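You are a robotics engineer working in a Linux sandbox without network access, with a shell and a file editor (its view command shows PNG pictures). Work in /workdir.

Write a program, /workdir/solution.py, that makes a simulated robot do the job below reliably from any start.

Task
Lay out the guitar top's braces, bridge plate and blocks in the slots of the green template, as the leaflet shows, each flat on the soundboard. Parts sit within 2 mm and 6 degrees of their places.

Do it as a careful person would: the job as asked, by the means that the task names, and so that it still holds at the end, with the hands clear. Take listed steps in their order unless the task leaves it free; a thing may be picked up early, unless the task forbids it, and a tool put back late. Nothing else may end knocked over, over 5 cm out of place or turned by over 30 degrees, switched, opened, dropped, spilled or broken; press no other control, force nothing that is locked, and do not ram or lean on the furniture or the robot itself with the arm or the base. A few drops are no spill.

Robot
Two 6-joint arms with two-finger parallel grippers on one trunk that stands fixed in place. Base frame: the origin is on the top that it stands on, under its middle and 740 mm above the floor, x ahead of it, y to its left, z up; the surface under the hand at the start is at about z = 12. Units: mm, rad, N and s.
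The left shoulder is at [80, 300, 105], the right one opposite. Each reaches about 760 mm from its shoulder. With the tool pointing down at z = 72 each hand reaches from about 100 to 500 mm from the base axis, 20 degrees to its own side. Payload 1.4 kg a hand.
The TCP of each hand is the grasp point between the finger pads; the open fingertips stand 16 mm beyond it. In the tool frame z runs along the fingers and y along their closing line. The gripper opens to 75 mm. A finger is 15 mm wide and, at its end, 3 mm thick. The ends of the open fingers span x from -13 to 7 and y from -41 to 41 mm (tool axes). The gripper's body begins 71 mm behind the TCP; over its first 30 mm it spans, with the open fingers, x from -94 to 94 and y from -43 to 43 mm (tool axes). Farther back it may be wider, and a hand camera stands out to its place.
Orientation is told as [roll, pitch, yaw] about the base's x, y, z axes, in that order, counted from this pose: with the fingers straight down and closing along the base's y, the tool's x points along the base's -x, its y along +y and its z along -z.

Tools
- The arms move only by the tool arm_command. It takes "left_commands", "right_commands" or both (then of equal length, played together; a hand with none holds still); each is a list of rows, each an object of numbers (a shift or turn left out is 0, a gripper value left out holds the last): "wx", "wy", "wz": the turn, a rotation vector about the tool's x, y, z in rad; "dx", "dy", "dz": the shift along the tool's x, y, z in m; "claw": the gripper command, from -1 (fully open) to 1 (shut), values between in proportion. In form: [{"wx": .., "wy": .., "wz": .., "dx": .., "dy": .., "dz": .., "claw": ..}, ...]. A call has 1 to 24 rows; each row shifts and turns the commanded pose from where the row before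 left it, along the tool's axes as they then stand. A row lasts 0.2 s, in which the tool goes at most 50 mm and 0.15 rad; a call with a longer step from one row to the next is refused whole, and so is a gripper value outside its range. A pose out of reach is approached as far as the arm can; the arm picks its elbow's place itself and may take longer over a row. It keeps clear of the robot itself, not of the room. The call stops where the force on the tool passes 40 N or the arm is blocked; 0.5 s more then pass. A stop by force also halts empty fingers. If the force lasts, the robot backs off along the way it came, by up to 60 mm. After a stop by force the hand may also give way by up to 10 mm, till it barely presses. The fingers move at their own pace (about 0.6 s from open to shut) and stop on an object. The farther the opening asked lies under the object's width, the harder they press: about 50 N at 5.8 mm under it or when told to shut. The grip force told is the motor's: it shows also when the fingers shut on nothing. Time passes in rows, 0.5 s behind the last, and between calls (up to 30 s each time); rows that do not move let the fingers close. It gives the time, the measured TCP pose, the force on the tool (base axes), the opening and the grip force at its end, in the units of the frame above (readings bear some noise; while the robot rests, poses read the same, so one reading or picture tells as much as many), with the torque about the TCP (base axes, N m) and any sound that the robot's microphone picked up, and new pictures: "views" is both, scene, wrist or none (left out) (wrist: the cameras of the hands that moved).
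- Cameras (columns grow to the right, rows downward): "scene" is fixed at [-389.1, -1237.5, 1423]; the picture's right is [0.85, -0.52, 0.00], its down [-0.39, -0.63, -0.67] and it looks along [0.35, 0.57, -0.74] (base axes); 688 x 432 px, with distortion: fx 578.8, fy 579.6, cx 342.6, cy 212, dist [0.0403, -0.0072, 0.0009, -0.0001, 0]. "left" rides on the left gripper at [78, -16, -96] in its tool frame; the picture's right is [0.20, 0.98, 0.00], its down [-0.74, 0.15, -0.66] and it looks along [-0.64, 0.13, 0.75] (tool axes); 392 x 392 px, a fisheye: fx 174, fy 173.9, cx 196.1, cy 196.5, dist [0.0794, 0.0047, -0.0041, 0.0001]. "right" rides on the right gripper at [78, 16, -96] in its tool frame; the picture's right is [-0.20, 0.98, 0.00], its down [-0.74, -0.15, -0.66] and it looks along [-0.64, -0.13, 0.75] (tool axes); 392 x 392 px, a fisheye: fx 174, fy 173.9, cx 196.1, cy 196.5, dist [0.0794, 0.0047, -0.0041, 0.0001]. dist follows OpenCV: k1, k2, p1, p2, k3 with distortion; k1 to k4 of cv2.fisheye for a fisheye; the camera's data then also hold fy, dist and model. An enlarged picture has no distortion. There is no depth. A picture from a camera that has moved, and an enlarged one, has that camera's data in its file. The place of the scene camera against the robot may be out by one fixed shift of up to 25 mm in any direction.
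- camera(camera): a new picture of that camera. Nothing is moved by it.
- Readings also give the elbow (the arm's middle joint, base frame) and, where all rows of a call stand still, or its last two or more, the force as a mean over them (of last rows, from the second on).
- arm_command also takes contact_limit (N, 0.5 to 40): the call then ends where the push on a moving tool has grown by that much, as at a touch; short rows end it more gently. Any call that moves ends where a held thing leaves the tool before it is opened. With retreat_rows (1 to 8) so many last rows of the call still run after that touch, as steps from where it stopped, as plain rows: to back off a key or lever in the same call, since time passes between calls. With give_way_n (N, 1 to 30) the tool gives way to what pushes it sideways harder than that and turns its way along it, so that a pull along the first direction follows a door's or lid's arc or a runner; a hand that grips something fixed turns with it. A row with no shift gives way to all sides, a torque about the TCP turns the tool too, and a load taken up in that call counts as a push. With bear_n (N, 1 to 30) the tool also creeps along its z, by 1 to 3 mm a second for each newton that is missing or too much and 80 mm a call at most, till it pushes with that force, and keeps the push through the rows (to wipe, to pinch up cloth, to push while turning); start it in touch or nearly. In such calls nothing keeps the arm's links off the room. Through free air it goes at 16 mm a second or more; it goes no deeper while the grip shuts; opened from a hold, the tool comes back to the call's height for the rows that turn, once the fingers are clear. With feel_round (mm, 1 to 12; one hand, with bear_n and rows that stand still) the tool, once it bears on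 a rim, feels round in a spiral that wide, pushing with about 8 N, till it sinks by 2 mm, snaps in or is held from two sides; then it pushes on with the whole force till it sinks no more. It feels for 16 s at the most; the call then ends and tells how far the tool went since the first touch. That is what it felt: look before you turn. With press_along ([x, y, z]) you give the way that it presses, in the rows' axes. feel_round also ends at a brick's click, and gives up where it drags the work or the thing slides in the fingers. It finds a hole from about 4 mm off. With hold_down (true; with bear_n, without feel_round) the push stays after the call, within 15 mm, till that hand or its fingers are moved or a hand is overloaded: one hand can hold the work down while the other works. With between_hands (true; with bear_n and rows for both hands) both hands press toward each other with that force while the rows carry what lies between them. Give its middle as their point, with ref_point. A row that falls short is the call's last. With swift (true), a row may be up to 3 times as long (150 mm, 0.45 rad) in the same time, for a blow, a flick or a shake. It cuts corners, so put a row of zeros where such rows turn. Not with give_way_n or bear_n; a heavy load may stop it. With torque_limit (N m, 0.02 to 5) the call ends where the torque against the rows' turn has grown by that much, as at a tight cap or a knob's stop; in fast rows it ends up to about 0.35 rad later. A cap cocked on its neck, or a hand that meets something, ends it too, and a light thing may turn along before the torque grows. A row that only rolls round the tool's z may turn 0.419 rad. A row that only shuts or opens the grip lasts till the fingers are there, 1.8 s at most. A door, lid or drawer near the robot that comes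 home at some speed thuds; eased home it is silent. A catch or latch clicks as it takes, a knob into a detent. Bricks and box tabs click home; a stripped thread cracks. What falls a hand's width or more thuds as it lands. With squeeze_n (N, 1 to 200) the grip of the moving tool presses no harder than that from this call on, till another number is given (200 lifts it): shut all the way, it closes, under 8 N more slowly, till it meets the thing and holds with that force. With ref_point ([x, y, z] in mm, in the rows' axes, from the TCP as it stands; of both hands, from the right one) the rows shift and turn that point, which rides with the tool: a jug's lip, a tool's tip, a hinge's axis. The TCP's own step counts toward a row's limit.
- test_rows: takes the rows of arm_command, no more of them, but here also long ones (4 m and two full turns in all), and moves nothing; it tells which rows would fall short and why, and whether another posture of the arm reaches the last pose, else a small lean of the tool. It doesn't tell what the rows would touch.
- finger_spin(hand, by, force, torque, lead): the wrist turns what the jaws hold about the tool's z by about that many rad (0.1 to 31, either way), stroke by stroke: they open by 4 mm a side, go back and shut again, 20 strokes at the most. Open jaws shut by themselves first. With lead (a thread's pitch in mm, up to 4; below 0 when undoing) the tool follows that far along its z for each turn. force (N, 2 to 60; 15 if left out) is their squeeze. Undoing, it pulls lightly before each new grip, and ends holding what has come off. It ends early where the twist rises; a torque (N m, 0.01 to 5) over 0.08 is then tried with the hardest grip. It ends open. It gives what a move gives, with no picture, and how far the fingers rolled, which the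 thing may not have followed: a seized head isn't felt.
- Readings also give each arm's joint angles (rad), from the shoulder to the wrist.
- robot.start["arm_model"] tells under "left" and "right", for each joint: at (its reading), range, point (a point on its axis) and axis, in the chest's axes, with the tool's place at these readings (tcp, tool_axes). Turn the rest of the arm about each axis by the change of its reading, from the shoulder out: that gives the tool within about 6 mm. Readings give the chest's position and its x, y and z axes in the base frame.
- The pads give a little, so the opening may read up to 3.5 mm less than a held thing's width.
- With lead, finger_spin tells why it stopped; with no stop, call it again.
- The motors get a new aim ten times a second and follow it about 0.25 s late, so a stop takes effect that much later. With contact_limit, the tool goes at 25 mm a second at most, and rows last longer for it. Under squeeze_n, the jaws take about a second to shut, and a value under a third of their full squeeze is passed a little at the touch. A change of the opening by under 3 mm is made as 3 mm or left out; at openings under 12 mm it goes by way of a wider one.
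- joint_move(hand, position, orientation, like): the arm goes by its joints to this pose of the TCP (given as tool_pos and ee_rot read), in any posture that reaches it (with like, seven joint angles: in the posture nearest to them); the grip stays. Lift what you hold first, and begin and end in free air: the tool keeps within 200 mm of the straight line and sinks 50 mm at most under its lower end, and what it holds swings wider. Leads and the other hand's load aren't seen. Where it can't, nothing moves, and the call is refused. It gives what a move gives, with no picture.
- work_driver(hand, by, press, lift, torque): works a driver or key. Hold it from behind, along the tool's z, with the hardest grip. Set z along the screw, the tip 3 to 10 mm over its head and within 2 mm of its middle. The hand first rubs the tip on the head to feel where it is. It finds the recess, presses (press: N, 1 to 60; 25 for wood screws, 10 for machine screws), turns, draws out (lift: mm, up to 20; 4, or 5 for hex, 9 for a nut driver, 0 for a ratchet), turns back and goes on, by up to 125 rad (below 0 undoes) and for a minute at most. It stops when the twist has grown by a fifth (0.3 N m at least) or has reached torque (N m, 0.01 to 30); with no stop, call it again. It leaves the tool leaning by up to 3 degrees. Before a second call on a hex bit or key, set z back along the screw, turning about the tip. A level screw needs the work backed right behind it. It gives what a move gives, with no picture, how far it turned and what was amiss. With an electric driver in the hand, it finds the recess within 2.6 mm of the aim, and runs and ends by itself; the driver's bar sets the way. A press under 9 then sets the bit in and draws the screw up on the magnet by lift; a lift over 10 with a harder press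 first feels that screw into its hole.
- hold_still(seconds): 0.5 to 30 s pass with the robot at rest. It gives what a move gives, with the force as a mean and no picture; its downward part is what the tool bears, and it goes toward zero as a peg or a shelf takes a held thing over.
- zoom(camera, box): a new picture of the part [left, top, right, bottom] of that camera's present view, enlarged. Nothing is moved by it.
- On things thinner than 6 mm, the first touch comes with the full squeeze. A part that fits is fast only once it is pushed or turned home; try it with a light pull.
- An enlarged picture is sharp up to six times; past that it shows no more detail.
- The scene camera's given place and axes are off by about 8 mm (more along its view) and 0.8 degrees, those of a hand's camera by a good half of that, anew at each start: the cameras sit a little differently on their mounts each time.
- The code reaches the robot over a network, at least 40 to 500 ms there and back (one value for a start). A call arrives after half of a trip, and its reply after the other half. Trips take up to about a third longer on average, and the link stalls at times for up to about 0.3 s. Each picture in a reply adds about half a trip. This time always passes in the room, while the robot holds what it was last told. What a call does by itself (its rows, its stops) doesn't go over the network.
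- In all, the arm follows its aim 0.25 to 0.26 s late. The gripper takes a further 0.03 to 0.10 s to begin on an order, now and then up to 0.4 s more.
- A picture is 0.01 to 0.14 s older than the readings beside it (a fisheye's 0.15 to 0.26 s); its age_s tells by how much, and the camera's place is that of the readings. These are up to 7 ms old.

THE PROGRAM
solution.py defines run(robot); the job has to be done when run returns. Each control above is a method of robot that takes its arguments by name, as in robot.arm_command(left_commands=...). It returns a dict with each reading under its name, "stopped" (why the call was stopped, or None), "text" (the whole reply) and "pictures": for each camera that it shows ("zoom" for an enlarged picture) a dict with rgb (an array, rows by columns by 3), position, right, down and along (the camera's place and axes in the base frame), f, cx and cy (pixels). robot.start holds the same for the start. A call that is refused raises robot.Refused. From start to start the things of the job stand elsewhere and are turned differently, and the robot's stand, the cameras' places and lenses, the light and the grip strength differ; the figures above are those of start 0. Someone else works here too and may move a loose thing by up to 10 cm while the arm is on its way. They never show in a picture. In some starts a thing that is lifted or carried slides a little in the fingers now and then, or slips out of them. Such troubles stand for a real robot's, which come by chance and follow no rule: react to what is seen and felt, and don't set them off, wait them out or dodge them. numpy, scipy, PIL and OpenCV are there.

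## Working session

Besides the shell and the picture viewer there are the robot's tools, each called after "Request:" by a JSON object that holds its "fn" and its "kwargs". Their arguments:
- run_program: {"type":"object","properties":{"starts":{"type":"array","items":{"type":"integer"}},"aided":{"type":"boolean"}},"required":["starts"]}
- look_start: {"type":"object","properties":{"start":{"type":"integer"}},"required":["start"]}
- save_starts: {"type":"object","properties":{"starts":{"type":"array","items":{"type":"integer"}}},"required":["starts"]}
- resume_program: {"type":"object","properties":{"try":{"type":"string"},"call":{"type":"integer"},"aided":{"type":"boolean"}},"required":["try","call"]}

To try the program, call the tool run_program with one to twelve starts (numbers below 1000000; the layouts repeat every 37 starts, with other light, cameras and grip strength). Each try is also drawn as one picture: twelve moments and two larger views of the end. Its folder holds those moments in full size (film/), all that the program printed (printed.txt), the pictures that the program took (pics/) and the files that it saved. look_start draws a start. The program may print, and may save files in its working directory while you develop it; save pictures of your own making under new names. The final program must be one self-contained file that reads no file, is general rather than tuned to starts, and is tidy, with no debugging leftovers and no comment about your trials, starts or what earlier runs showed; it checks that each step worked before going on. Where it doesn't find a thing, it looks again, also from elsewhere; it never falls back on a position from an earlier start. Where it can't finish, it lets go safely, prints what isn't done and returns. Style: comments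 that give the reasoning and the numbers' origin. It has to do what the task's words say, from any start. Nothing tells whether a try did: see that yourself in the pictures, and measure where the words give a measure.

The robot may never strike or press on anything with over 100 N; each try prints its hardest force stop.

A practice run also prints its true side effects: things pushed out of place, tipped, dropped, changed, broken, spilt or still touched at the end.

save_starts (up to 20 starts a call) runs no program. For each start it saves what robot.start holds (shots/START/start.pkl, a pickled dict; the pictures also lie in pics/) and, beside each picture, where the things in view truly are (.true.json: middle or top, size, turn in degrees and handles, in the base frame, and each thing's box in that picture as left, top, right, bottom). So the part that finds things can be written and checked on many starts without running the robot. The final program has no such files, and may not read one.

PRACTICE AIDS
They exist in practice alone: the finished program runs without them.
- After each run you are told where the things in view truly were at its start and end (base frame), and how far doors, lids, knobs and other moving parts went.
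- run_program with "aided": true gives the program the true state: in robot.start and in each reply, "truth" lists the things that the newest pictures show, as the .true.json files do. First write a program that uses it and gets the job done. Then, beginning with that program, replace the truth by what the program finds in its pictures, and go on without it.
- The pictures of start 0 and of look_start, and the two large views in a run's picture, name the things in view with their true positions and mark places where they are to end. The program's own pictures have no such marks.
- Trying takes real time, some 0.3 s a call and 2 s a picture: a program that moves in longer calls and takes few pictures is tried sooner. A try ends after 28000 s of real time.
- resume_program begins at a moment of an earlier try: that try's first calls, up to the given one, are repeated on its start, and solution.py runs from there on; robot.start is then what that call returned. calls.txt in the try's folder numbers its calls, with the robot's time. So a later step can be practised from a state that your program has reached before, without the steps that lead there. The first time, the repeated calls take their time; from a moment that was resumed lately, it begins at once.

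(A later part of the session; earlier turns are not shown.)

```bash
cd /workdir; cat src/35_parts.py src/40_arm.py
```

```text
# ----------------------------------------------------------------------------------------------
# Seeing the wooden parts
# ----------------------------------------------------------------------------------------------

def tint(rgb):
    """A hue that neither shade nor the bench's grain changes: pale wood lies some 0.07 over the bench's."""
    return np.log(rgb + 5) @ np.array([-0.65, 1, -0.35], np.float32)


def warmth(rgb):
    """On the bench and on pale wood 0.2 to 0.45, as the camera's colour cast has it; on grey things 0.27 less."""
    return np.log(rgb + 5) @ np.array([1, 0, -1], np.float32)


def redness(rgb):
    """On red wood 0.15 or more over the bench's: dark pieces differ by their hue, bright ones by their warmth."""
    return warmth(rgb) / 5 - tint(rgb)


def bleached(rgb, share=0.85):
    """The brightest pixels: in strong light pale wood loses its colour there."""
    return rgb[..., 1] > share * np.percentile(rgb[..., 1], 99.8)


def bench_hued(rgb):
    return abs(tint(rgb) + 0.035) < 0.055


def wood_masks(view):
    """How much each pixel looks like pale wood, red wood and bare bench (0 to 1)."""
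    rgb = cv2.GaussianBlur(view.rgb, (0, 0), 0.8 if view.lens else 1.3)
    hue, warm, clear = tint(rgb), warmth(rgb), view.clear_pixels(2)
    bench = clear & (warm > view.bench_warmth - 0.14) & bench_hued(rgb)
    usual_hue, usual_warmth = (np.median(hue[bench]), np.median(warm[bench])) if bench.mean() > 0.1 else (-0.04, view.bench_warmth)
    hue, grey = hue - usual_hue, (warm < usual_warmth - 0.17) & ~bleached(rgb)
    pale = np.clip((hue - 0.02) / 0.03, 0, 1) * ~grey * (greenness(rgb) < 0.05)
    red = np.clip(((warm - usual_warmth) / 5 - hue - 0.06) / 0.05, 0, 1)
    return {"pale": (pale * clear).astype(np.float32), "red": (red * clear).astype(np.float32),
            "bench": ((1 - pale) * (1 - red) * (clear & ~grey & (hue < 0.05))).astype(np.float32)}


class Silhouette:
    """The outline of a part, less what the given solids hide."""

    def __init__(self, shape, solids=()):
        self.shape, self.solids = shape, solids

    def edges(self, view, pose):
        points, ways, outward = self.shape.contour(place(inverse(pose), view.eye))
        use = view.shows(place(pose, points), self.solids)
        return points[use], ways[use], outward[use]

    def judge(self, profiles, inner, outer):
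        change = slope_of(profiles)
        slope = np.hypot(change.mean(-1), 3 * (change[..., 1] - change[..., 0]))
        if self.shape.wood == "red":
            return slope, (redness(inner) > 0.14) & (redness(inner) - redness(outer) > 0.06)
        step = tint(inner) - tint(outer)
        # A shaded flank runs into its own shadow on the bench, and only the hue tells where.
        slope = np.hypot(slope, 15 * (145 - np.maximum(inner, outer)[..., 1]).clip(0) * slope_of(tint(profiles)))
        wooden = (abs(tint(inner) - 0.05) < 0.085) & ((warmth(inner) > 0.03) | bleached(inner)) & (slope > 0.6)
        apart = (step > 0.025) | (step < -0.08) | (warmth(inner) - warmth(outer) > 0.12)
        return slope, wooden * np.where(apart, 1, 0.15 * (outer[..., 1] < 0.8 * inner[..., 1]))

    def match(self, view, mask, poses, reach, every=1):
        """For each pose, the share of the outline that has wood `reach` mm inside and none outside."""
        use, outward = self.shape.rim(place_each(inverse(poses), view.eye[None])[:, 0])
        use, outward, points = use[:, ::every], outward[:, ::every], self.shape.edge_points[::every]
        inner, outer = (sample(mask, view.project(place_each(poses, points + way * outward))) for way in (-reach, reach))
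        return (use * inner * (1 - outer)).sum(1) / use.sum(1)

    def search(self, view, mask, poses, spread, random):
        """Improve the best of the poses by ever smaller random steps."""
        for scale, reach in ((1, 3), (0.5, 2.5), (0.25, 1.5), (0.12, 1), (0, 0.7)):
            pixels_per_mm = view.focal[0] / norm(poses[0, :3, 3] - view.eye)
            soft = cv2.GaussianBlur(mask, (0, 0), 0.6 * reach * pixels_per_mm)
            best = poses[np.argsort(-self.match(view, soft, poses, reach, 2))[:5]]
            poses = np.array([*best, *(pose @ from_twist(twist) for pose in best
                                       for twist in random.normal(size=(30, 6)) * spread * scale)])
        return poses[0]

    def refit(self, views, pose, spread, wider, random):
        """Fit it near a pose; if that fits badly, search for it within the wider spread."""
        fit = min((fit_edges(self, views, pose, reaches, spread) for reaches in ((1, 0.6), (4, 2.5, 1.5, 1, 0.6))),
                  key=lambda fit: fit.error)  # the wide reach alone may catch the edge of a slot behind the part
        for _ in range(3):
            if fit.share < 0.85:
                starts = np.array([pose @ from_twist(twist) for twist in random.normal(size=(400, 6)) * wider])
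                start = self.search(views[-1], wood_masks(views[-1])[self.shape.wood], starts, np.divide(wider, 2), random)
                other = fit_edges(self, views, start, (3, 1.5, 1, 0.6), wider, pose)
                fit = other if other.error < 0.7 * fit.error else fit
        return fit


class Patch:
    """A patch of wood colour in a view, laid out on the level of what lies on the floor there."""

    def __init__(self, view, wood, pixels, floor):
        self.wood, self.eye, self.floor = wood, view.eye, floor
        self.points = view.on_level(pixels[::len(pixels) // 400 + 1], floor + (7 if wood == "pale" else 20))
        self.middle = self.points.mean(0)
        self.distance = norm(self.middle - self.eye)
        self.area = len(pixels) * (self.distance / view.focal[0]) ** 2

    def gap(self, other):
        """How far most of this patch lies from another of the same wood."""
        return np.median(norm(self.points[::4, None] - other.points[::4]).min(1)) if self.wood == other.wood else np.inf

    def ends(self, random):
        """The ends of its longest straight stretch: two parts that touch make one patch."""
        a, b = self.points[random.integers(len(self.points), size=(2, 80))]
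        near = norm(np.cross(self.points[:, None] - a, unit(b - a))) < (11 if self.wood == "pale" else 40)
        points = self.points[near[:, (near.sum(0) * (norm(b - a) > 5)).argmax()]]
        way = np.linalg.svd(points - points.mean(0), full_matrices=False)[2][0]
        along = (points - points.mean(0)) @ way
        return points.mean(0) + np.outer([along.min(), along.max()], way)


def patches_in(view, wood, where, floors):
    """The patches in a mask that are of a size to be a part. `floors` has the floor's height for each pixel."""
    count, labels, stats, _ = cv2.connectedComponentsWithStats(where.astype(np.uint8))
    patches = [Patch(view, wood, np.argwhere(labels == label)[:, ::-1], floors[labels == label].mean())
               for label in range(1, count) if stats[label, cv2.CC_STAT_AREA] >= 8]
    return [patch for patch in patches if (120 if wood == "pale" else 500) < patch.area < 25000]


def usual_rests(shape):
    """How a part mostly lies: as a rotation, a height over the floor, and a doubt of that height, of roll and of pitch."""
    if shape.thin:
        doubts = [(2, 0.005, 0.02), (2, 0.4, 0.02)] if shape is FLAT_BRACE else [(2, 0.005, 0.005)]  # it may lean on its stand
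        return [(np.eye(4), lift, doubt) for lift in (0, STAND_HEIGHT) for doubt in doubts]
    return [(stance.pose @ shift(*shape.middle), 0, (2, 0.005, 0.005)) for stance in shape.stances
            if stance.up.sum() > 0 and stance is shape.stances_at(stance.pose)[0]]


def odd_rests(shape):
    """The same for a part that has fallen across or against other things."""
    if shape.tall:
        return [(rotation, 5, (4, 0.25, 0.25)) for rotation, _, _ in usual_rests(shape) * 3]
    return [(turn(0, roll), 5, (4, 0.25, 10 / shape.length)) for roll in np.radians([0, 0, 30, 60, 90, 90, 120, 150, 180])]


def oddness(pose):
    """A charge on a fit's error for a part that is not level, since most are."""
    return min(4 * (1 - abs(pose[2, 2])), 0.45) + 0.2 * (pose[2, 2] < -0.5)


def recognise(view, mask, patch, shapes, solids, random):
    """Which of the shapes may make a patch in an enlarged view: pairs of a shape and its fit, best first."""
    a, b = patch.ends(random)
    shapes = [shape for shape in shapes if shape.wood == patch.wood
              and (shape.wood == "red" or abs(norm(b - a) - shape.length) < 12 + 0.1 * shape.length + patch.floor)]
    count, found = 300, []
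    for rests in (usual_rests, odd_rests):
        for shape in shapes:
            outline = Silhouette(shape, solids)
            for rotation, lift, (sway, roll, pitch) in rests(shape):
                rotation = frame(rotation[:3, :3], (0, 0, 0))
                yaws = np.arctan2(*(b - a)[1::-1]) + np.pi * np.arange(count) + random.normal(0, 4 / shape.length, count)
                if shape.tall:
                    yaws = random.uniform(0, np.pi, count)
                heights = random.normal(patch.floor + lift + abs(rotation[2, :3]) @ shape.size / 2, sway, (count, 1))
                middles = view.eye + ((a + b) / 2 - view.eye) * (view.eye[2] - heights) / (view.eye[2] - a[2])
                poses = (flat_pose(*random.normal(middles, (3, 3, 0)).T, yaws) @ turn(1, random.normal(0, pitch, count))
                         @ turn(0, random.normal(0, roll, count)) @ rotation @ shift(*-shape.middle))
                spread = (np.array([(2.5, 2.5, sway), (roll / 2, pitch / 2, 4 / shape.length)]) @ abs(rotation[:3, :3])).ravel()
                start = outline.search(view, mask, poses, spread, random)
                fit = fit_edges(outline, [view], start, (4, 2, 1.2, 0.8, 0.5), 2 * spread + 0.005)
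                if fit.count > 20:
                    found.append((shape, fit))
        found.sort(key=lambda entry: entry[1].error + oddness(entry[1].pose))
        if found and found[0][1].share > 0.8:
            break
    log('recognise', patch.wood, patch.middle.round(), round(norm(b - a)), [(s.name, round(float(f.error), 2), round(float(f.share), 2), pp(f.pose)[2:5].tolist()) for s, f in found[:3]])  #DEV
    keep('recognise', view, patch.points, patch.wood, [(s, f.pose) for s, f in found[:1]], mask.astype(np.float16), patch.floor, solids)  #DEV
    return [(shape, fit) for shape, fit in found if fit.share > 0.55]


def notch_signs(view, pose):
    """How much a cross brace's look changes where a notch may be: (top, foot) by (at -x, at +x)."""
    side = np.sign(place(inverse(pose), view.eye)[1]) * LOWER_CROSS.width / 2
    steps = np.arange(-14, 14.1, 0.5)
    signs = np.zeros((2, 2))
    top = [(y, LOWER_CROSS.height) for y in (-2, 0, 2)] if pose[2, 2] > 0.7 else [(side, z) for z in (10, 11.5, 13)]
    for row, lines in enumerate((top, [(side, z) for z in (3, 4.5, 6)])):
        for column, x in enumerate((NOTCH_X, -NOTCH_X)):
            rgb = sample(view.rgb, view.project(place(pose, [[(x + step, y, z) for step in steps] for y, z in lines]))).mean(0)
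            looks = gaussian_filter1d(np.c_[np.log(rgb[:, 1] + 5), 3 * tint(rgb)], 2, axis=0)
            change = norm(looks - np.median(looks[abs(steps) > 8], 0))
            signs[row, column] = np.percentile(change[abs(steps) < 6], 75) - change[abs(steps) > 8].mean()
    return signs


# ----------------------------------------------------------------------------------------------
# An arm: its moves, its camera and its calibration
# ----------------------------------------------------------------------------------------------

class Setback(Exception):
    """A step did not work; whoever catches this looks at things anew."""


class Arm:
    """`q`, `goal` and `aim` are joint angles as read, as wanted and as commanded."""

    FULL_OPENING = 75.0
    DROPPED = "the part has left the hand"
    bench_warmth = 0.3  #DEV
    FOLDED = np.array([0, -0.55, 1.35, 1.68, 0, 0])  # the hand 300 mm up and within 240 mm of the foot
    LEVERS = np.array([450, 450, 350, 260, 200, 160])  # about the hand's way for each rad of a joint
    ROW_UNITS = np.array([1000, 1000, 1000, 1, 1, 1])
    FRICTION = np.array([1.5, 2.5, 2, 9, 9, 8]) / 1000  # how far each joint stops short of its aim

    def __init__(self, robot, side):
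        start = robot.start
        self.robot, self.side = robot, side
        chest = frame(np.transpose(start["chest axes"]), start["chest position"])
        self.linkage = Linkage(start["arm_model"][side], chest)
        self.zero, self.stand = np.zeros(6), np.eye(4)  # the errors of the joints' zeros and of the foot
        self.bench_warmth = 0.3  # how warm its camera shows the bench's colour
        self.part = self.grip = None  # what it holds, and that part's pose in the tool's frame
        self.stance = None  # in which it took that part
        self.bumps = []  # postures that it has failed to reach
        self.note(start)
        self.aim = self.goal = self.q
        self.first_picture = start["pictures"][side]
        self.mount = self.finger_mount = inverse(self.linkage.tool(self.q)) @ View(self.first_picture).pose

    def folded(self, azimuth=1.3, spin=0.0):
        """A folded posture, by default the one out of the other arm's way. Angles count toward its own side."""
        return self.FOLDED + np.sign(self.linkage.foot[1]) * np.array([azimuth, 0, 0, 0, 0, spin])

    def note(self, reply):
        read = frame(Rotation.from_euler("xyz", reply[f"{self.side}_ee_rot"]).as_matrix(), reply[f"{self.side}_tool_pos"])
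        self.q = self.linkage.solve(read @ TOOL_DOWN)
        self.opening = reply[f"{self.side}_width"]
        self.force = np.array(reply.get(f"{self.side}_mean force", reply[f"{self.side}_ft_force"]))
        if self.part is not None:
            self.part.pose = self.tool @ self.grip

    def frames(self, q):
        """Where the links truly are at these readings."""
        return [self.stand @ pose for pose in self.linkage.frames(q + self.zero + self.linkage.sag(q))]

    @property
    def tool(self):
        return self.frames(self.q)[-1]

    def solve(self, tool):
        """The readings at which the tool truly has these poses."""
        q = self.linkage.solve(inverse(self.stand) @ tool) - self.zero
        return q - self.linkage.sag(q - self.linkage.sag(q))

    def room(self, q):
        """The angle left to the nearest limit, be it of a reading or of the joint itself."""
        return np.minimum(self.linkage.room(q), self.linkage.room(q + self.zero))

    def play(self, aims, opening=None, **options):
        """Play one row for each of up to 24 aims. If the arm does not get there, gives the reason."""
        rows, commanded = [], self.linkage.tool(self.aim)
        for pose in self.linkage.tool(aims):
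            # The robot rounds a row to 0.1 mm and 0.1 mrad; the next row makes up for that.
            step = (to_twist(inverse(commanded) @ pose) / self.ROW_UNITS).round(4)
            commanded = commanded @ from_twist(step * self.ROW_UNITS)
            rows.append(dict(zip(("dx", "dy", "dz", "wx", "wy", "wz"), step.tolist())))
        if opening is not None:
            rows[0]["claw"] = float(np.clip(1 - 2 * opening / self.FULL_OPENING, -1, 1))
        try:
            reply = self.robot.arm_command(**{f"{self.side}_commands": rows}, **options)
        except self.robot.Refused as refusal:
            return str(refusal)
        self.note(reply)
        keep('send', self.side, self.aim, self.linkage.solve(commanded), self.q, aims, self.force, reply['text'])  #DEV
        stopped = reply["stopped"] or next((reply[key] for key in reply if "out of reach" in key), None)
        self.aim = self.q if stopped else self.linkage.solve(commanded)  # a stop makes the robot aim where it is
        if self.part is not None and (self.opening < self.stance.width - 4 or "left the tool" in str(stopped)):
            self.part = self.grip = None
            return self.DROPPED
        if not stopped and norm((self.linkage.tool(self.q) - commanded)[:3, 3]) > 20:
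            return "the hand is far from its aim"
        return stopped

    def send(self, aims, opening=None, **options):
        """Play rows for all aims. If the arm meets something, note where, and back off along the way it came."""
        aims = np.array([self.aim, *aims])
        for first in range(1, len(aims), 24):
            reason = self.play(aims[first:first + 24], opening, **options)
            if reason and reason != self.DROPPED:
                passed = norm((aims[:first + 24] - self.q) * self.LEVERS).argmin()
                self.bumps += [self.q, aims[min(passed + 2, len(aims) - 1)]]
                self.play(self.paced([self.aim, *aims[passed::-1][:4]], 35)[:24])
            if reason:
                log('stop', reason)  #DEV
                self.goal = self.aim
                raise Setback(f"the {self.side} arm was stopped: {reason}")

    def paced(self, corners, pace):
        """A posture for each row of a way through corners, at up to `pace` mm a row, easing in and out."""
        dense = np.vstack([corners[:1], *(np.linspace(a, b, 21)[1:] for a, b in zip(corners, corners[1:]))])
        poses = self.linkage.tool(dense)
        steps = to_twist(inverse(poses[:-1]) @ poses[1:])
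        effort = np.r_[0, np.cumsum(np.maximum(norm(steps[:, :3]) / pace, norm(steps[:, 3:]) / (0.025 + pace / 400)))]
        count = int(np.ceil(effort[-1])) + 2
        speeds = np.minimum(np.minimum(np.arange(1, count + 1), np.arange(count, 0, -1)), 3)
        marks = np.cumsum(speeds) / speeds.sum() * effort[-1]
        return np.transpose([np.interp(marks, effort, angles) for angles in dense.T])

    def follow(self, postures, pace=35.0, rest=3):
        """Go through postures and come to rest."""
        if self.linkage.room(postures[-1]) < -0.03:
            raise Setback(f"the {self.side} arm does not reach that far")
        aims, lead = [], self.aim - self.goal
        for goal in self.paced([self.goal, *postures], pace):
            # Each joint is aimed ahead by what its friction holds it back.
            lead = np.clip(lead + 10 * (goal - self.goal), -self.FRICTION, self.FRICTION)
            self.goal = goal
            aims.append(np.clip(goal + lead, self.linkage.low, self.linkage.high))
        self.send([*aims, *[aims[-1]] * rest])

    def settle(self):
        """Shake the friction out of the joints, which shows where the robot really aims.

        All rows are relative, so without this a small difference would never be made good.
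        """
        self.send([self.goal + self.FRICTION * size for size in np.repeat([2.5, -2, 1.5, -1.1, 0.7, 0], 2)])
        off = to_twist(inverse(self.linkage.tool(self.aim)) @ self.linkage.tool(self.q))
        log('settle', tw(from_twist(off)))  #DEV
        trust = 1 if norm(off * [1, 1, 1, 200, 200, 200]) > 2.5 else 0.5  # any call scatters by half a mm
        self.aim = self.goal = self.aim + trust * (self.q - self.aim)

    def glide(self, *tools, pace=12.0, rest=1):
        """Go through tool poses that lie near each other."""
        self.follow(self.solve(np.array(tools)), pace, rest)
        log('glide off', (self.tool - tools[-1])[:3, 3].round(1), 'dq', (1000 * (self.q - self.goal)).round(), 'F', self.force)  #DEV

    def reach(self, tool):
        """Glide to a pose, and edge the aim on till the height is right to half a mm."""
        self.glide(tool)
        for _ in range(10):
            off = (self.tool - tool)[2, 3]
            if abs(off) < 0.5:
                break
            self.send([self.aim + self.solve(shift(z=-0.6 * np.clip(off, -2, 2)) @ tool) - self.goal] * 4)

    def lift(self, tool):
        """Rise to a pose, or, if that is out of reach, about as high by leaning the upper arm back."""
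        posture = self.solve(tool)
        if self.room(posture) < 0.02:
            lever = norm(self.tool[:2, 3] - self.linkage.foot[:2])
            posture = self.goal - np.eye(6)[1] * min((tool - self.tool)[2, 3] / lever, 0.3)
        self.follow([np.clip(posture, self.linkage.low + 0.02, self.linkage.high - 0.02)], 12)

    def lower(self, tool, depth):
        """Come down to a pose and go on by steps till the hand lags and bears on something."""
        self.glide(tool, pace=6)
        free_force, free_lag = min(self.force[2], 3), min((self.tool - tool)[2, 3], 1)
        for sunk in np.arange(2, depth + 1.5, 1.5):
            self.glide(shift(z=-sunk) @ tool)
            lag = (self.tool - tool)[2, 3] + sunk
            if lag - free_lag > 1.3 and self.force[2] - free_force > 3:
                return True
            free_lag = min(free_lag, (lag + free_lag) / 2)
        return False

    def open_to(self, opening, squeeze=200):
        self.send([self.aim] * 3, opening, squeeze_n=squeeze)

    def look(self):
        return View(self.robot.camera(camera=self.side)["pictures"][self.side], self)

    def zoom(self, points, least=0.19):
        """An enlarged view of the points, at least so many rad to each side (0.19 is six times)."""
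        lens = View(self.first_picture, self)

        def window(points):
            local = place(inverse(lens.pose), points)
            plane = local[:, :2] / np.maximum(local[:, 2:], 0.05 * norm(local)[:, None])
            return np.array([plane.min(0), plane.max(0)])

        # The picture spans the box's corners without the fisheye's bend, so work back from that span.
        low, high = np.clip(window(points), -1.9, 1.9)
        middle = (low + high) / 2
        wanted = middle + np.array([[-1], [1]]) * np.clip(0.55 * max(high - low), least * np.hypot(1, norm(middle)), 1.3)
        centre = lens.project(place(lens.pose, (*middle, 1)))
        box = least_squares(lambda box: (window(lens.eye + lens.rays(box[[[0, 1], [0, 3], [2, 1], [2, 3]]])) - wanted).ravel(),
                            np.clip(np.r_[centre - 8, centre + 8], 1, lens.size[0] - 1), bounds=(0, lens.size[0])).x
        log('box', box, wanted.ravel())  #DEV
        return View(self.robot.zoom(camera=self.side, box=box.tolist())["pictures"]["zoom"], self)

    def find_mount(self):
        """See where the camera truly sits by looking at the fingers at three openings."""
        views = []
        for opening in (self.FULL_OPENING, 40, 10):
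            self.open_to(opening)
            views.append(self.zoom(place(self.tool, [(7, y, z) for y in (-42, 42) for z in (20, -10)])))
        fit = Fingers().fit(views)
        log('mount', self.side, fit.share, tw(inverse(views[0].tool) @ fit.pose))  #DEV
        if fit.share > 0.7:
            self.mount = self.finger_mount = inverse(fit.pose) @ views[0].pose
        return fit.share > 0.7


class Calibration:
    """The errors of both arms and the template's pose, from sightings of the template and the bench."""

    # How large an arm's errors may well be: joint zeros, the pose of its foot, its camera's mount.
    SPREAD = np.array([0.02, 0.012, 0.012, 0.04, 0.04, 0.04, 8, 4, 2, 0.01, 0.025, 0.001, 0.2, 0.2, 0.2, 0.006, 0.006, 0.006])

    def __init__(self, arms, template_pose):
        self.arms, self.template_pose = arms, template_pose
        self.sightings = {arm.side: [] for arm in arms}
        self.levels = {arm.side: [] for arm in arms}
        self.values = np.r_[template_pose[:3, 3], yaw_of(template_pose), np.zeros(len(self.SPREAD) * len(arms))]

    def add(self, view, fit):
        camera = inverse(fit.pose) @ view.pose
        # The fit's uncertainty, carried over to the camera, plus the arm's own play (1 mm, 4 mrad).
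        back = camera[:3, :3].T
        carry = np.block([[back, back @ np.cross(camera[:3, 3], np.eye(3))], [np.zeros((3, 3)), back]])
        spread = carry @ inverse(fit.information) @ carry.T + np.diag([1] * 3 + [0.004 ** 2] * 3)
        self.sightings[view.side].append((view.q, camera, inverse(np.linalg.cholesky(spread))))

    def add_level(self, arm, point, doubt):
        """Note that a point, as the arm now sees or feels it, lies on the bench."""
        self.levels[arm.side].append((arm.q, place(inverse(arm.tool), [point]), doubt))

    @staticmethod
    def unpack(arm, errors):
        foot = shift(*arm.linkage.foot)
        return errors[:6], foot @ from_twist(errors[6:12]) @ inverse(foot), from_twist(errors[12:]) @ arm.finger_mount

    def misfit(self, values):
        template = flat_pose(*values[:4])
        misfits = [[(values[2] - TEMPLATE_HEIGHT) / 0.3]]
        for arm, errors in zip(self.arms, values[4:].reshape(len(self.arms), -1)):
            zero, stand, mount = self.unpack(arm, errors)
            misfits.append(errors / self.SPREAD)
            if self.sightings[arm.side]:
                q, cameras, weights = map(np.array, zip(*self.sightings[arm.side]))
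                tools = stand @ arm.linkage.tool(q + zero + arm.linkage.sag(q))
                misfits.append((weights @ to_twist(inverse(template @ cameras) @ tools @ mount)[..., None]).ravel())
            if self.levels[arm.side]:
                q, points, doubts = map(np.array, zip(*self.levels[arm.side]))
                tools = stand @ arm.linkage.tool(q + zero + arm.linkage.sag(q))
                misfits.append(place_each(tools, points)[:, 0, 2] / doubts)
        return np.concatenate(misfits)

    def solve(self):
        self.values = least_squares(self.misfit, self.values, loss="soft_l1", f_scale=2, x_scale="jac", max_nfev=15).x
        self.template_pose = flat_pose(*self.values[:4])
        for arm, errors in zip(self.arms, self.values[4:].reshape(len(self.arms), -1)):
            arm.zero, arm.stand, arm.mount = self.unpack(arm, errors)
```

```bash
cd /workdir; cat src/50_space.py src/55_grasps.py
```

```text
# ----------------------------------------------------------------------------------------------
# Free space, and ways through it
# ----------------------------------------------------------------------------------------------

# Balls (tool x, y, z, radius) that cover the gripper with its camera, and a finger from its pad out.
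HAND_BALLS = np.array([(x, y, -72, 20) for x in (-78, -44, -10) for y in (-28, 0, 28)]
                      + [(-44, 0, -110, 45), (-44, 0, -166, 50), (45, 0, -100, 20), (84, 14, -104, 22), (84, -14, -104, 22)])
FINGER_BALLS = np.array([(x, radius, z, radius) for z, back, radius in
                         ((14.4, -3.5, 1.6), (8, -10, 2.2), (0, -18, 3), (-14, -33, 4.2), (-28, -55, 7.5), (-45, -80, 11))
                         for x in np.linspace(back, FINGERTIP_X[1] - radius, 3)])
SHUT_FINGERS = np.array([(x, y * side, z) for back, y, z in np.linspace((FINGERTIP_X[0], 3, FINGERTIP_Z), (-25, 6.3, -4), 11)
                         for x in np.linspace(back, FINGERTIP_X[1], 5) for side in (-1, 1)])  # points on their last 20 mm
WRIST_MOTOR = np.array([55.0, 0.0, -66.0])  # its middle, in the frame of the forearm's end


def hand_balls(opening):
    """All balls of a hand; an array of openings gives a stack of them."""
    sides = np.repeat([0, 1, -1], [len(HAND_BALLS), len(FINGER_BALLS), len(FINGER_BALLS)])
    return (np.vstack([HAND_BALLS, FINGER_BALLS, FINGER_BALLS * [1, -1, 1, 1]])
            + np.multiply.outer(opening, np.outer(sides, (0, 0.5, 0, 0))))


def ground_mask(view, doubt=0.0):
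    """The pixels that show the bench, the template, or something small with bench all round it.

    Those within `doubt` (rad) of anything else are left out.
    """
    rgb, clear = cv2.GaussianBlur(view.rgb, (0, 0), 0.8), view.clear_pixels(3)
    warm = warmth(np.maximum(rgb, rgb[..., [1, 1, 2]])) > view.bench_warmth - 0.14  # half way to wall, floor and paper
    mask = ((warm | (greenness(rgb) > 0.08) & (rgb[..., 1] > rgb[..., 2])) & clear).astype(np.uint8)
    outlines = cv2.findContours(cv2.erode(mask, None, iterations=2), cv2.RETR_EXTERNAL, cv2.CHAIN_APPROX_SIMPLE)[0]
    # Drawings on the leaflets have these colours too, but make small patches.
    large = [outline for outline in outlines if cv2.contourArea(outline) > 0.08 * mask.size]
    mask = cv2.dilate(cv2.drawContours(np.zeros_like(mask), large, -1, 1, cv2.FILLED), None, iterations=2) > 0
    return mask & (distance_transform_edt(mask | ~clear) > doubt * view.focal[0])


class Space:
    """What the arms must keep clear of: the robot, the parts, and all that was not seen to be free.

    A line of sight that ends on the bench runs through free air, and nothing hangs over the bench.
    So each cell of a plan keeps the lowest height at which such a line has crossed it.
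    """

    CELL, LAYER = 10.0, 20.0
    CORNER = np.array([-300.0, -1150.0, 0.0])
    FOLD_RADIUS, FOLD_HEIGHT = 265.0, 240.0  # the room round and over its foot that a folded arm takes
    LEAFLET_WIDTH, LEAFLET_SLOPE = 420.0, 2.75  # it leans back by 25 degrees; this slope allows for 20

    def __init__(self, arms):
        self.arms, self.parts = arms, []
        self.template_pose = None
        self.cells = self.CORNER + self.CELL * np.stack([*np.mgrid[:126, :231], np.zeros((126, 231))], -1)
        self.levels = np.arange(0, 641, self.LAYER)
        self.bare = np.zeros(self.cells.shape[:2], bool)  # cells seen to be empty bench
        self.flat = self.bare.copy()  # cells round a part that was found, where at most its stand is
        self.random = np.random.default_rng(0)
        self.forget()

    def forget(self):
        self.free_from = np.full(self.bare.shape, np.inf)
        for arm in self.arms:
            self.free_from[norm(self.cells - arm.linkage.foot) < self.FOLD_RADIUS] = self.FOLD_HEIGHT
        # The robot's base has its own model, and behind it there is only the open room.
        self.free_from[(self.distance_to_base(self.cells) < 40) | (self.cells[..., 0] < 0)] = 0

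    def carve(self, view, doubt=0.0):
        mask = ground_mask(view, doubt).astype(np.float32)
        for z in self.levels[self.levels < view.eye[2] - 30]:
            points = self.cells + z * UP
            steep = norm(points - view.eye) < 2.6 * (view.eye[2] - z)  # flat lines magnify any error
            self.free_from[(self.free_from > z) & steep & (sample(mask, view.project(points)) > 0.9)] = z

    def allow_for_leaflet(self, tops):
        """Look for the leaflet's footprint beside the work board. It leans away, which leaves room over its foot."""
        x, y, _ = np.moveaxis(place(inverse(self.template_pose), self.cells), -1, 0)
        strip = (abs(x) < 450) & (abs(abs(y) - BOARD[1][1] - 65) < 65)
        x, y, unseen = x[strip], y[strip], tops[strip] > 0

        def footprint(side, middle, foot, margin=0):
            return (abs(x - middle) < self.LEAFLET_WIDTH / 2 + margin) & (side * y > foot - margin)

        side, middle, foot = max(itertools.product((-1, 1), range(-150, 200, 5), range(160, 240, 4)),
                                 key=lambda guess: (unseen[footprint(*guess)] - 0.3).sum())
        inside = footprint(side, middle, foot, 15)
        if unseen[inside].mean() > 0.3 > unseen[(side * y > foot) & ~inside].mean():  # a wall would go on at its sides
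            covered = footprint(side, middle, foot, 5) | inside & unseen
            tops[strip] = np.where(covered, (side * y - foot + 12) * self.LEAFLET_SLOPE, tops[strip])

    def refresh(self, template_pose=None):
        """Work out, from what has been seen, the distances from tall things and the heights of low ones."""
        self.template_pose = template_pose
        tops = np.where(self.free_from > 40, self.free_from, 0)
        heights = np.select([self.bare, self.flat], [0, STAND_HEIGHT], LOW_THINGS)
        if template_pose is not None:
            board = self.distance_to_board(self.cells)
            heights[board < 15], tops[board < 0] = TEMPLATE_HEIGHT, 0
            self.allow_for_leaflet(tops)
        self.heights = cv2.dilate(heights, None, iterations=2)  # the highest within the radius of a hand's ball
        self.distances = distance_transform_edt(self.levels >= tops[..., None], (self.CELL, self.CELL, self.LAYER)) - self.CELL / 2

    def look_up(self, plan, points):
        index = (points - self.CORNER) / (self.CELL, self.CELL, self.LAYER)
        return map_coordinates(plan, np.moveaxis(index, -1, 0)[:plan.ndim], order=1, mode="nearest")

    def distance_to_board(self, points):
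        """As seen from above."""
        return box_distance(points * [1, 1, 0] + 10 * UP, self.template_pose, *BOARD)

    def distance_to_base(self, points, bulky=False):
        """From the mast and the arms' feet with their plates. The robot stops a hand's bulk short of these."""
        distances = [box_distance(points, np.eye(4), (-300, -45, 0), (45, 45, 900)) - 5 * bulky]
        for foot in (arm.linkage.foot for arm in self.arms):
            distances += [segment_distance(points, foot, foot + 105 * UP) - 66,
                          box_distance(points, shift(*foot), (-37, -101, 0), (37, 101, 22)) - 22 * bulky]
        return np.minimum.reduce(distances)

    @staticmethod
    def distance_to_arm(points, arm):
        """From the other arm, which is always folded away first unless it holds out a part."""
        links = arm.frames(arm.q if arm.part else arm.folded())[1:]
        joints = [pose[:3, 3] for pose in (links[:-1] if arm.part else [*links, links[-1] @ arm.mount])]
        distances = [segment_distance(points, a, b) - (85 if arm.part else 108) for a, b in zip(joints, joints[1:])]
        if arm.part:
            distances += [norm(points - place(arm.tool, ball[:3])) - ball[3] for ball in hand_balls(arm.opening)]
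        return np.minimum.reduce(distances)

    def distance_to_parts(self, points, but=None):
        distance = np.full(points.shape[:-1], 1e3)
        for part in self.parts:
            if part is not but:
                half = part.shape.size / 2
                distance = np.minimum(distance, box_distance(points, part.pose, half * [-1, -1, 0], half * [1, 1, 2]))
        return distance

    def clearance(self, arm, postures, opening, part=None, grip=None, floor=LOW_THINGS, slack=0.0):
        """For each posture, the least gap between the arm, with its load, and anything but that part.

        Without a floor, the fingers and the load may touch the low things on the bench. With slack, the tall
        things count as so much smaller; the plan's cells and the hand's balls overdo it by up to 20 mm.
        """
        _, shoulder, elbow, forearm, _, tool = arm.frames(postures)
        motor = place_each(forearm, WRIST_MOTOR[None])
        shoulder, elbow, forearm = (pose[:, None, :3, 3] for pose in (shoulder, elbow, forearm))
        balls = hand_balls(opening)
        if grip is not None:
            balls = np.vstack([balls, np.pad(place(grip, part.shape.outline), ((0, 0), (0, 1)))])
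        links = elbow + (forearm - elbow) * np.linspace(0, 1, 5)[:, None]
        points = np.concatenate([links, motor, place_each(tool, balls[..., :3])], 1)
        radii = np.r_[45, 45, 45, 45, 50, 43, np.atleast_2d(balls[..., 3])[0]]
        on_hand, bulky = np.arange(len(radii)) > 5, radii > 15
        low = np.minimum(self.distance_to_parts(points, part), np.where(bulky, points[..., 2] - self.look_up(self.heights, points), np.inf))
        gaps = [self.look_up(self.distances, points) + slack * bulky, self.distance_to_base(points, bulky),
                *(self.distance_to_arm(points, other) for other in self.arms if other is not arm),
                np.where(on_hand, segment_distance(points, shoulder, elbow) - 59, np.inf), np.where(bulky, low, np.inf)]
        if floor is not None:
            # The board counts as lower than it is, so that the fingers can take things that lie on it.
            board = np.inf if self.template_pose is None else box_distance(points + 12 * UP, self.template_pose, *BOARD)
            gaps += [low, np.minimum(points[..., 2] - floor, board)]
        return (np.minimum.reduce(gaps) - radii).min(1)

    def feasible(self, arm, tools, openings, part, floor=-5.0, gap=2.0, slack=0.0):
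        """Which stacks of tool poses (poses by ways) the arm can take without meeting anything but that part."""
        postures = arm.solve(np.array(tools))
        good = (arm.room(postures) > 0.04 + gap / 200).all(0)
        for bump in arm.bumps:
            good &= (norm((postures - bump) * arm.LEVERS) > 40).all(0)
        for posture in postures:
            if good.any():
                good[good] = self.clearance(arm, posture[good], openings[good], part, floor=floor, slack=slack) > gap
        return good

    def route(self, arm, goal, floor=LOW_THINGS):
        """Postures that lead to the goal: the shortest free way through a net of random ones."""
        def clearance(postures):
            return np.minimum.reduce([self.clearance(arm, postures, arm.opening, arm.part, arm.grip, floor),
                                      *(norm((postures - bump) * arm.LEVERS) - 25 for bump in arm.bumps)])

        ends = np.array([arm.q, goal])
        for count, scatter in ((0, 0), (200, 0.12), (500, 0.3), (1000, 0.6)):
            mixes = self.random.uniform(size=(count, 1)) + self.random.normal(0, scatter, (count, 4))[:, [0, 1, 1, 1, 2, 3]]
            nodes = ends[0] + np.clip(mixes, 0, 1) * (ends[1] - ends[0])
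            nodes += self.random.normal(0, scatter, (count, 6)) * [0.3, 1, 1, 0.6, 0.3, 0.6]
            nodes = np.vstack([ends, nodes[arm.room(nodes) > 0.06]])
            margins = np.minimum(clearance(nodes) - 1, 12)
            usable = np.r_[0, 1, 2 + np.flatnonzero(margins[2:] == 12)[:70]]
            nodes, margins = nodes[usable], margins[usable]
            swing = norm((nodes[:, None] - nodes) * arm.LEVERS)
            height = arm.linkage.tool(nodes)[:, 2, 3]
            cost = (swing + 20) * (1 + (height[:, None] + height) / (200 if arm.part else 2000))  # a load stays low
            free = set()
            for _ in range(250):
                previous, way = dijkstra(cost, indices=1, return_predecessors=True)[1], [0]
                if previous[0] < 0:
                    break
                while way[-1] != 1:
                    a, b = way[-1], previous[way[-1]]
                    steps = int(swing[a, b] / 12) + 2
                    if (a, b) not in free:
                        if (clearance(np.linspace(nodes[a], nodes[b], steps)) < np.linspace(margins[a], margins[b], steps)).any():
                            cost[a, b] = cost[b, a] = np.inf
                            break
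                        free.add((a, b))
                    way.append(b)
                else:
                    return nodes[way[1:]]
        raise Setback(f"no free way for the {arm.side} arm")

    def viewpoints(self, arm, points, distance, toward, spin, floor):
        """Postures from which the camera sees the points from about that way and distance, best first."""
        count = 3000
        ways = unit(toward + self.random.normal(size=(count, 3)) * self.random.uniform(0, 0.6, (count, 1)))
        spans = distance * np.exp(self.random.normal(0.1, 0.3, count))
        # The gripper and the lens leave a window of 0.35 by 0.8 rad to each side, 0.1 rad off the tool's z.
        eyes = (shift(*(points.mean(0) + ways * spans[:, None]).T) @ turn(2, np.arctan2(ways[:, 1], ways[:, 0]))
                @ turn(1, np.arccos(ways[:, 2])) @ turn(2, self.random.uniform(-np.pi, np.pi, count)) @ TOOL_DOWN)
        postures = arm.solve(eyes @ turn(1, 0.1) @ shift(*-arm.mount[:3, 3]))
        outside = (abs(unit(place_each(inverse(eyes), points))[..., :2]) - (0.3, 0.6)).max((1, 2)).clip(0)
        cost = 3 * norm(ways - toward) + 3 * abs(np.log(spans / distance)) + 0.25 * norm(postures - arm.q) + 30 * outside
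        if spin is not None:
            cost += abs(postures[:, 5] - spin)
        postures = postures[np.argsort(cost)]
        postures = postures[arm.room(postures) > 0.06]
        return postures[self.clearance(arm, postures, arm.opening, floor=floor) > 15]


# ----------------------------------------------------------------------------------------------
# Grasps
# ----------------------------------------------------------------------------------------------

GRASP = np.dtype([("tool", float, (4, 4)),  # the tool's pose in the part's frame before the fingers shut
                  ("grip", float, (4, 4)),  # the part's pose in the tool's frame after that
                  ("stance", object), ("opening", float),
                  ("tips", float),  # the fingertips' height over the part's underside
                  ("pitch", float),  # how far the hand leans toward its camera's side
                  ("square", bool),  # whether both pads meet the part flat
                  ("cost", float)])  # for leaning, and for gripping off the middle
ON_FINGERTIPS = TOOL_DOWN @ shift(-np.mean(FINGERTIP_X), 0, -FINGERTIP_Z)  # the tool standing on the origin


def best_first(grasps):
    return grasps[np.argsort(grasps["cost"], kind="stable")].view(np.recarray)


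@functools.cache
def grasps_of(stance, fine):
    """Ways to take a part that lies in a stance, best first.

    The fine ones are square and leave free what goes into the slot. The others go deeper and reach
    farther: the hand may roll over the part or stand askew to it, and the squeeze turns it straight.
    """
    shape, length, width = stance.shape, stance.length, stance.width
    corners = place(stance.pose, shape.corners)
    flank = corners[abs(corners[:, 1]) > width / 2 - 0.1]  # the corners of the faces that the pads meet
    top = flank[:, 2].max()
    low, tall = top < 9, top > LOW_THINGS
    shared = min(np.ptp(flank[flank[:, 1] * side > 0, 0]) for side in (-1, 1))  # the length of the shorter face
    span = max(0, 0.6 * (length / 2 - 30) if fine else min(shared / 2 - 8, length / 4 + 20))
    pitches = np.arange(-8, 9, 4) if fine and shape.thin else np.arange(-20, 36, 5) if fine else np.arange(-30, 56, 5)
    rolls = [0] if fine else [-6, 0, 6] if width > top else np.arange(-40, 41, 8)
    skews = [0] if fine or width > 16 else np.arange(-20, 21, 10)
    flip, offset, pitch, roll, skew = (values.ravel() for values in np.meshgrid(
        (0, np.pi), np.unique(np.linspace(-span, span, 13 if fine else 7)), *map(np.radians, (pitches, rolls, skews))))
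    tips = top - 25 if tall else min(top / 2, 6.5) if fine else 0.0
    overlap = top - tips - 3
    gap = (width * np.cos(roll) + overlap * abs(np.sin(roll))) / np.cos(skew) + 2 * overlap * abs(np.tan(skew))
    opening = np.minimum(gap + np.where((roll == 0) | tall, 13, 6), Arm.FULL_OPENING)
    # The middle between the fingertips lies over the lowest corner of a tip by this much:
    height = tips + 6 * abs(np.sin(pitch)) * np.cos(roll) + (not tall) * (opening / 2 + 3) * abs(np.sin(roll))
    over = top - height
    lead = 4 * np.tanh(3 * pitch) * (length < 9)  # a very short flank is met with the tip's lower corner
    hand = TOOL_DOWN @ shift(-lead) @ turn(1, -pitch) @ shift(-np.mean(FINGERTIP_X), 0, -FINGERTIP_Z)
    depth = over * np.cos(roll) - (width - over * abs(np.tan(roll))) / 2 * abs(np.sin(roll))
    held = inverse(stance.pose) @ shift(flank[:, 0].mean()) @ turn(2, flip) @ shift(offset)
    grasps = np.recarray(len(flip), GRASP)
    grasps.tool = held @ turn(2, skew) @ shift(0, over / 2 * np.tan(roll), height) @ turn(0, roll) @ hand
    grasps.grip = inverse(held @ shift(z=top - depth) @ hand)
    grasps.stance, grasps.opening, grasps.tips, grasps.pitch = stance, opening, tips, pitch
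    grasps.square = (roll == 0) & (skew == 0)
    # The camera should see the end that points its way; its view ends 0.36 rad off the tool's z.
    end = place_each(grasps.grip @ turn(2, flip), np.array([[-length / 2, 0, 0]]))[:, 0] - (78, 0, -96)
    unseen = np.maximum(np.arctan2(end[:, 0], end[:, 2]) - 0.33, 0)
    grasps.cost = (3 * pitch ** 2 + (offset / min(length / 2, 50)) ** 2 + 30 * fine * unseen + (width > 35) + ~grasps.square
                   + 150 / np.clip(top - 6, 0.5, 16) * roll ** 2 + length / 15 * skew ** 2)
    along = offset * np.cos(flip)
    sunk = np.interp(length / 2 - abs(along), (0, shape.taper + 1e-6), (top - TOE_HEIGHT, 0)) * (stance is shape.stances[0])
    usable = (gap < 68) & (depth + 4 * abs(np.sin(pitch)) - sunk > (1.5 if low else 3.5))
    if stance.across[2]:  # on its side, only the middle of a tapered part has parallel flanks
        usable &= abs(along) < length / 2 - shape.taper + 8
    if shape.notch:
        usable &= abs(along - NOTCH_X) > 17
    return best_first(grasps[usable])
```

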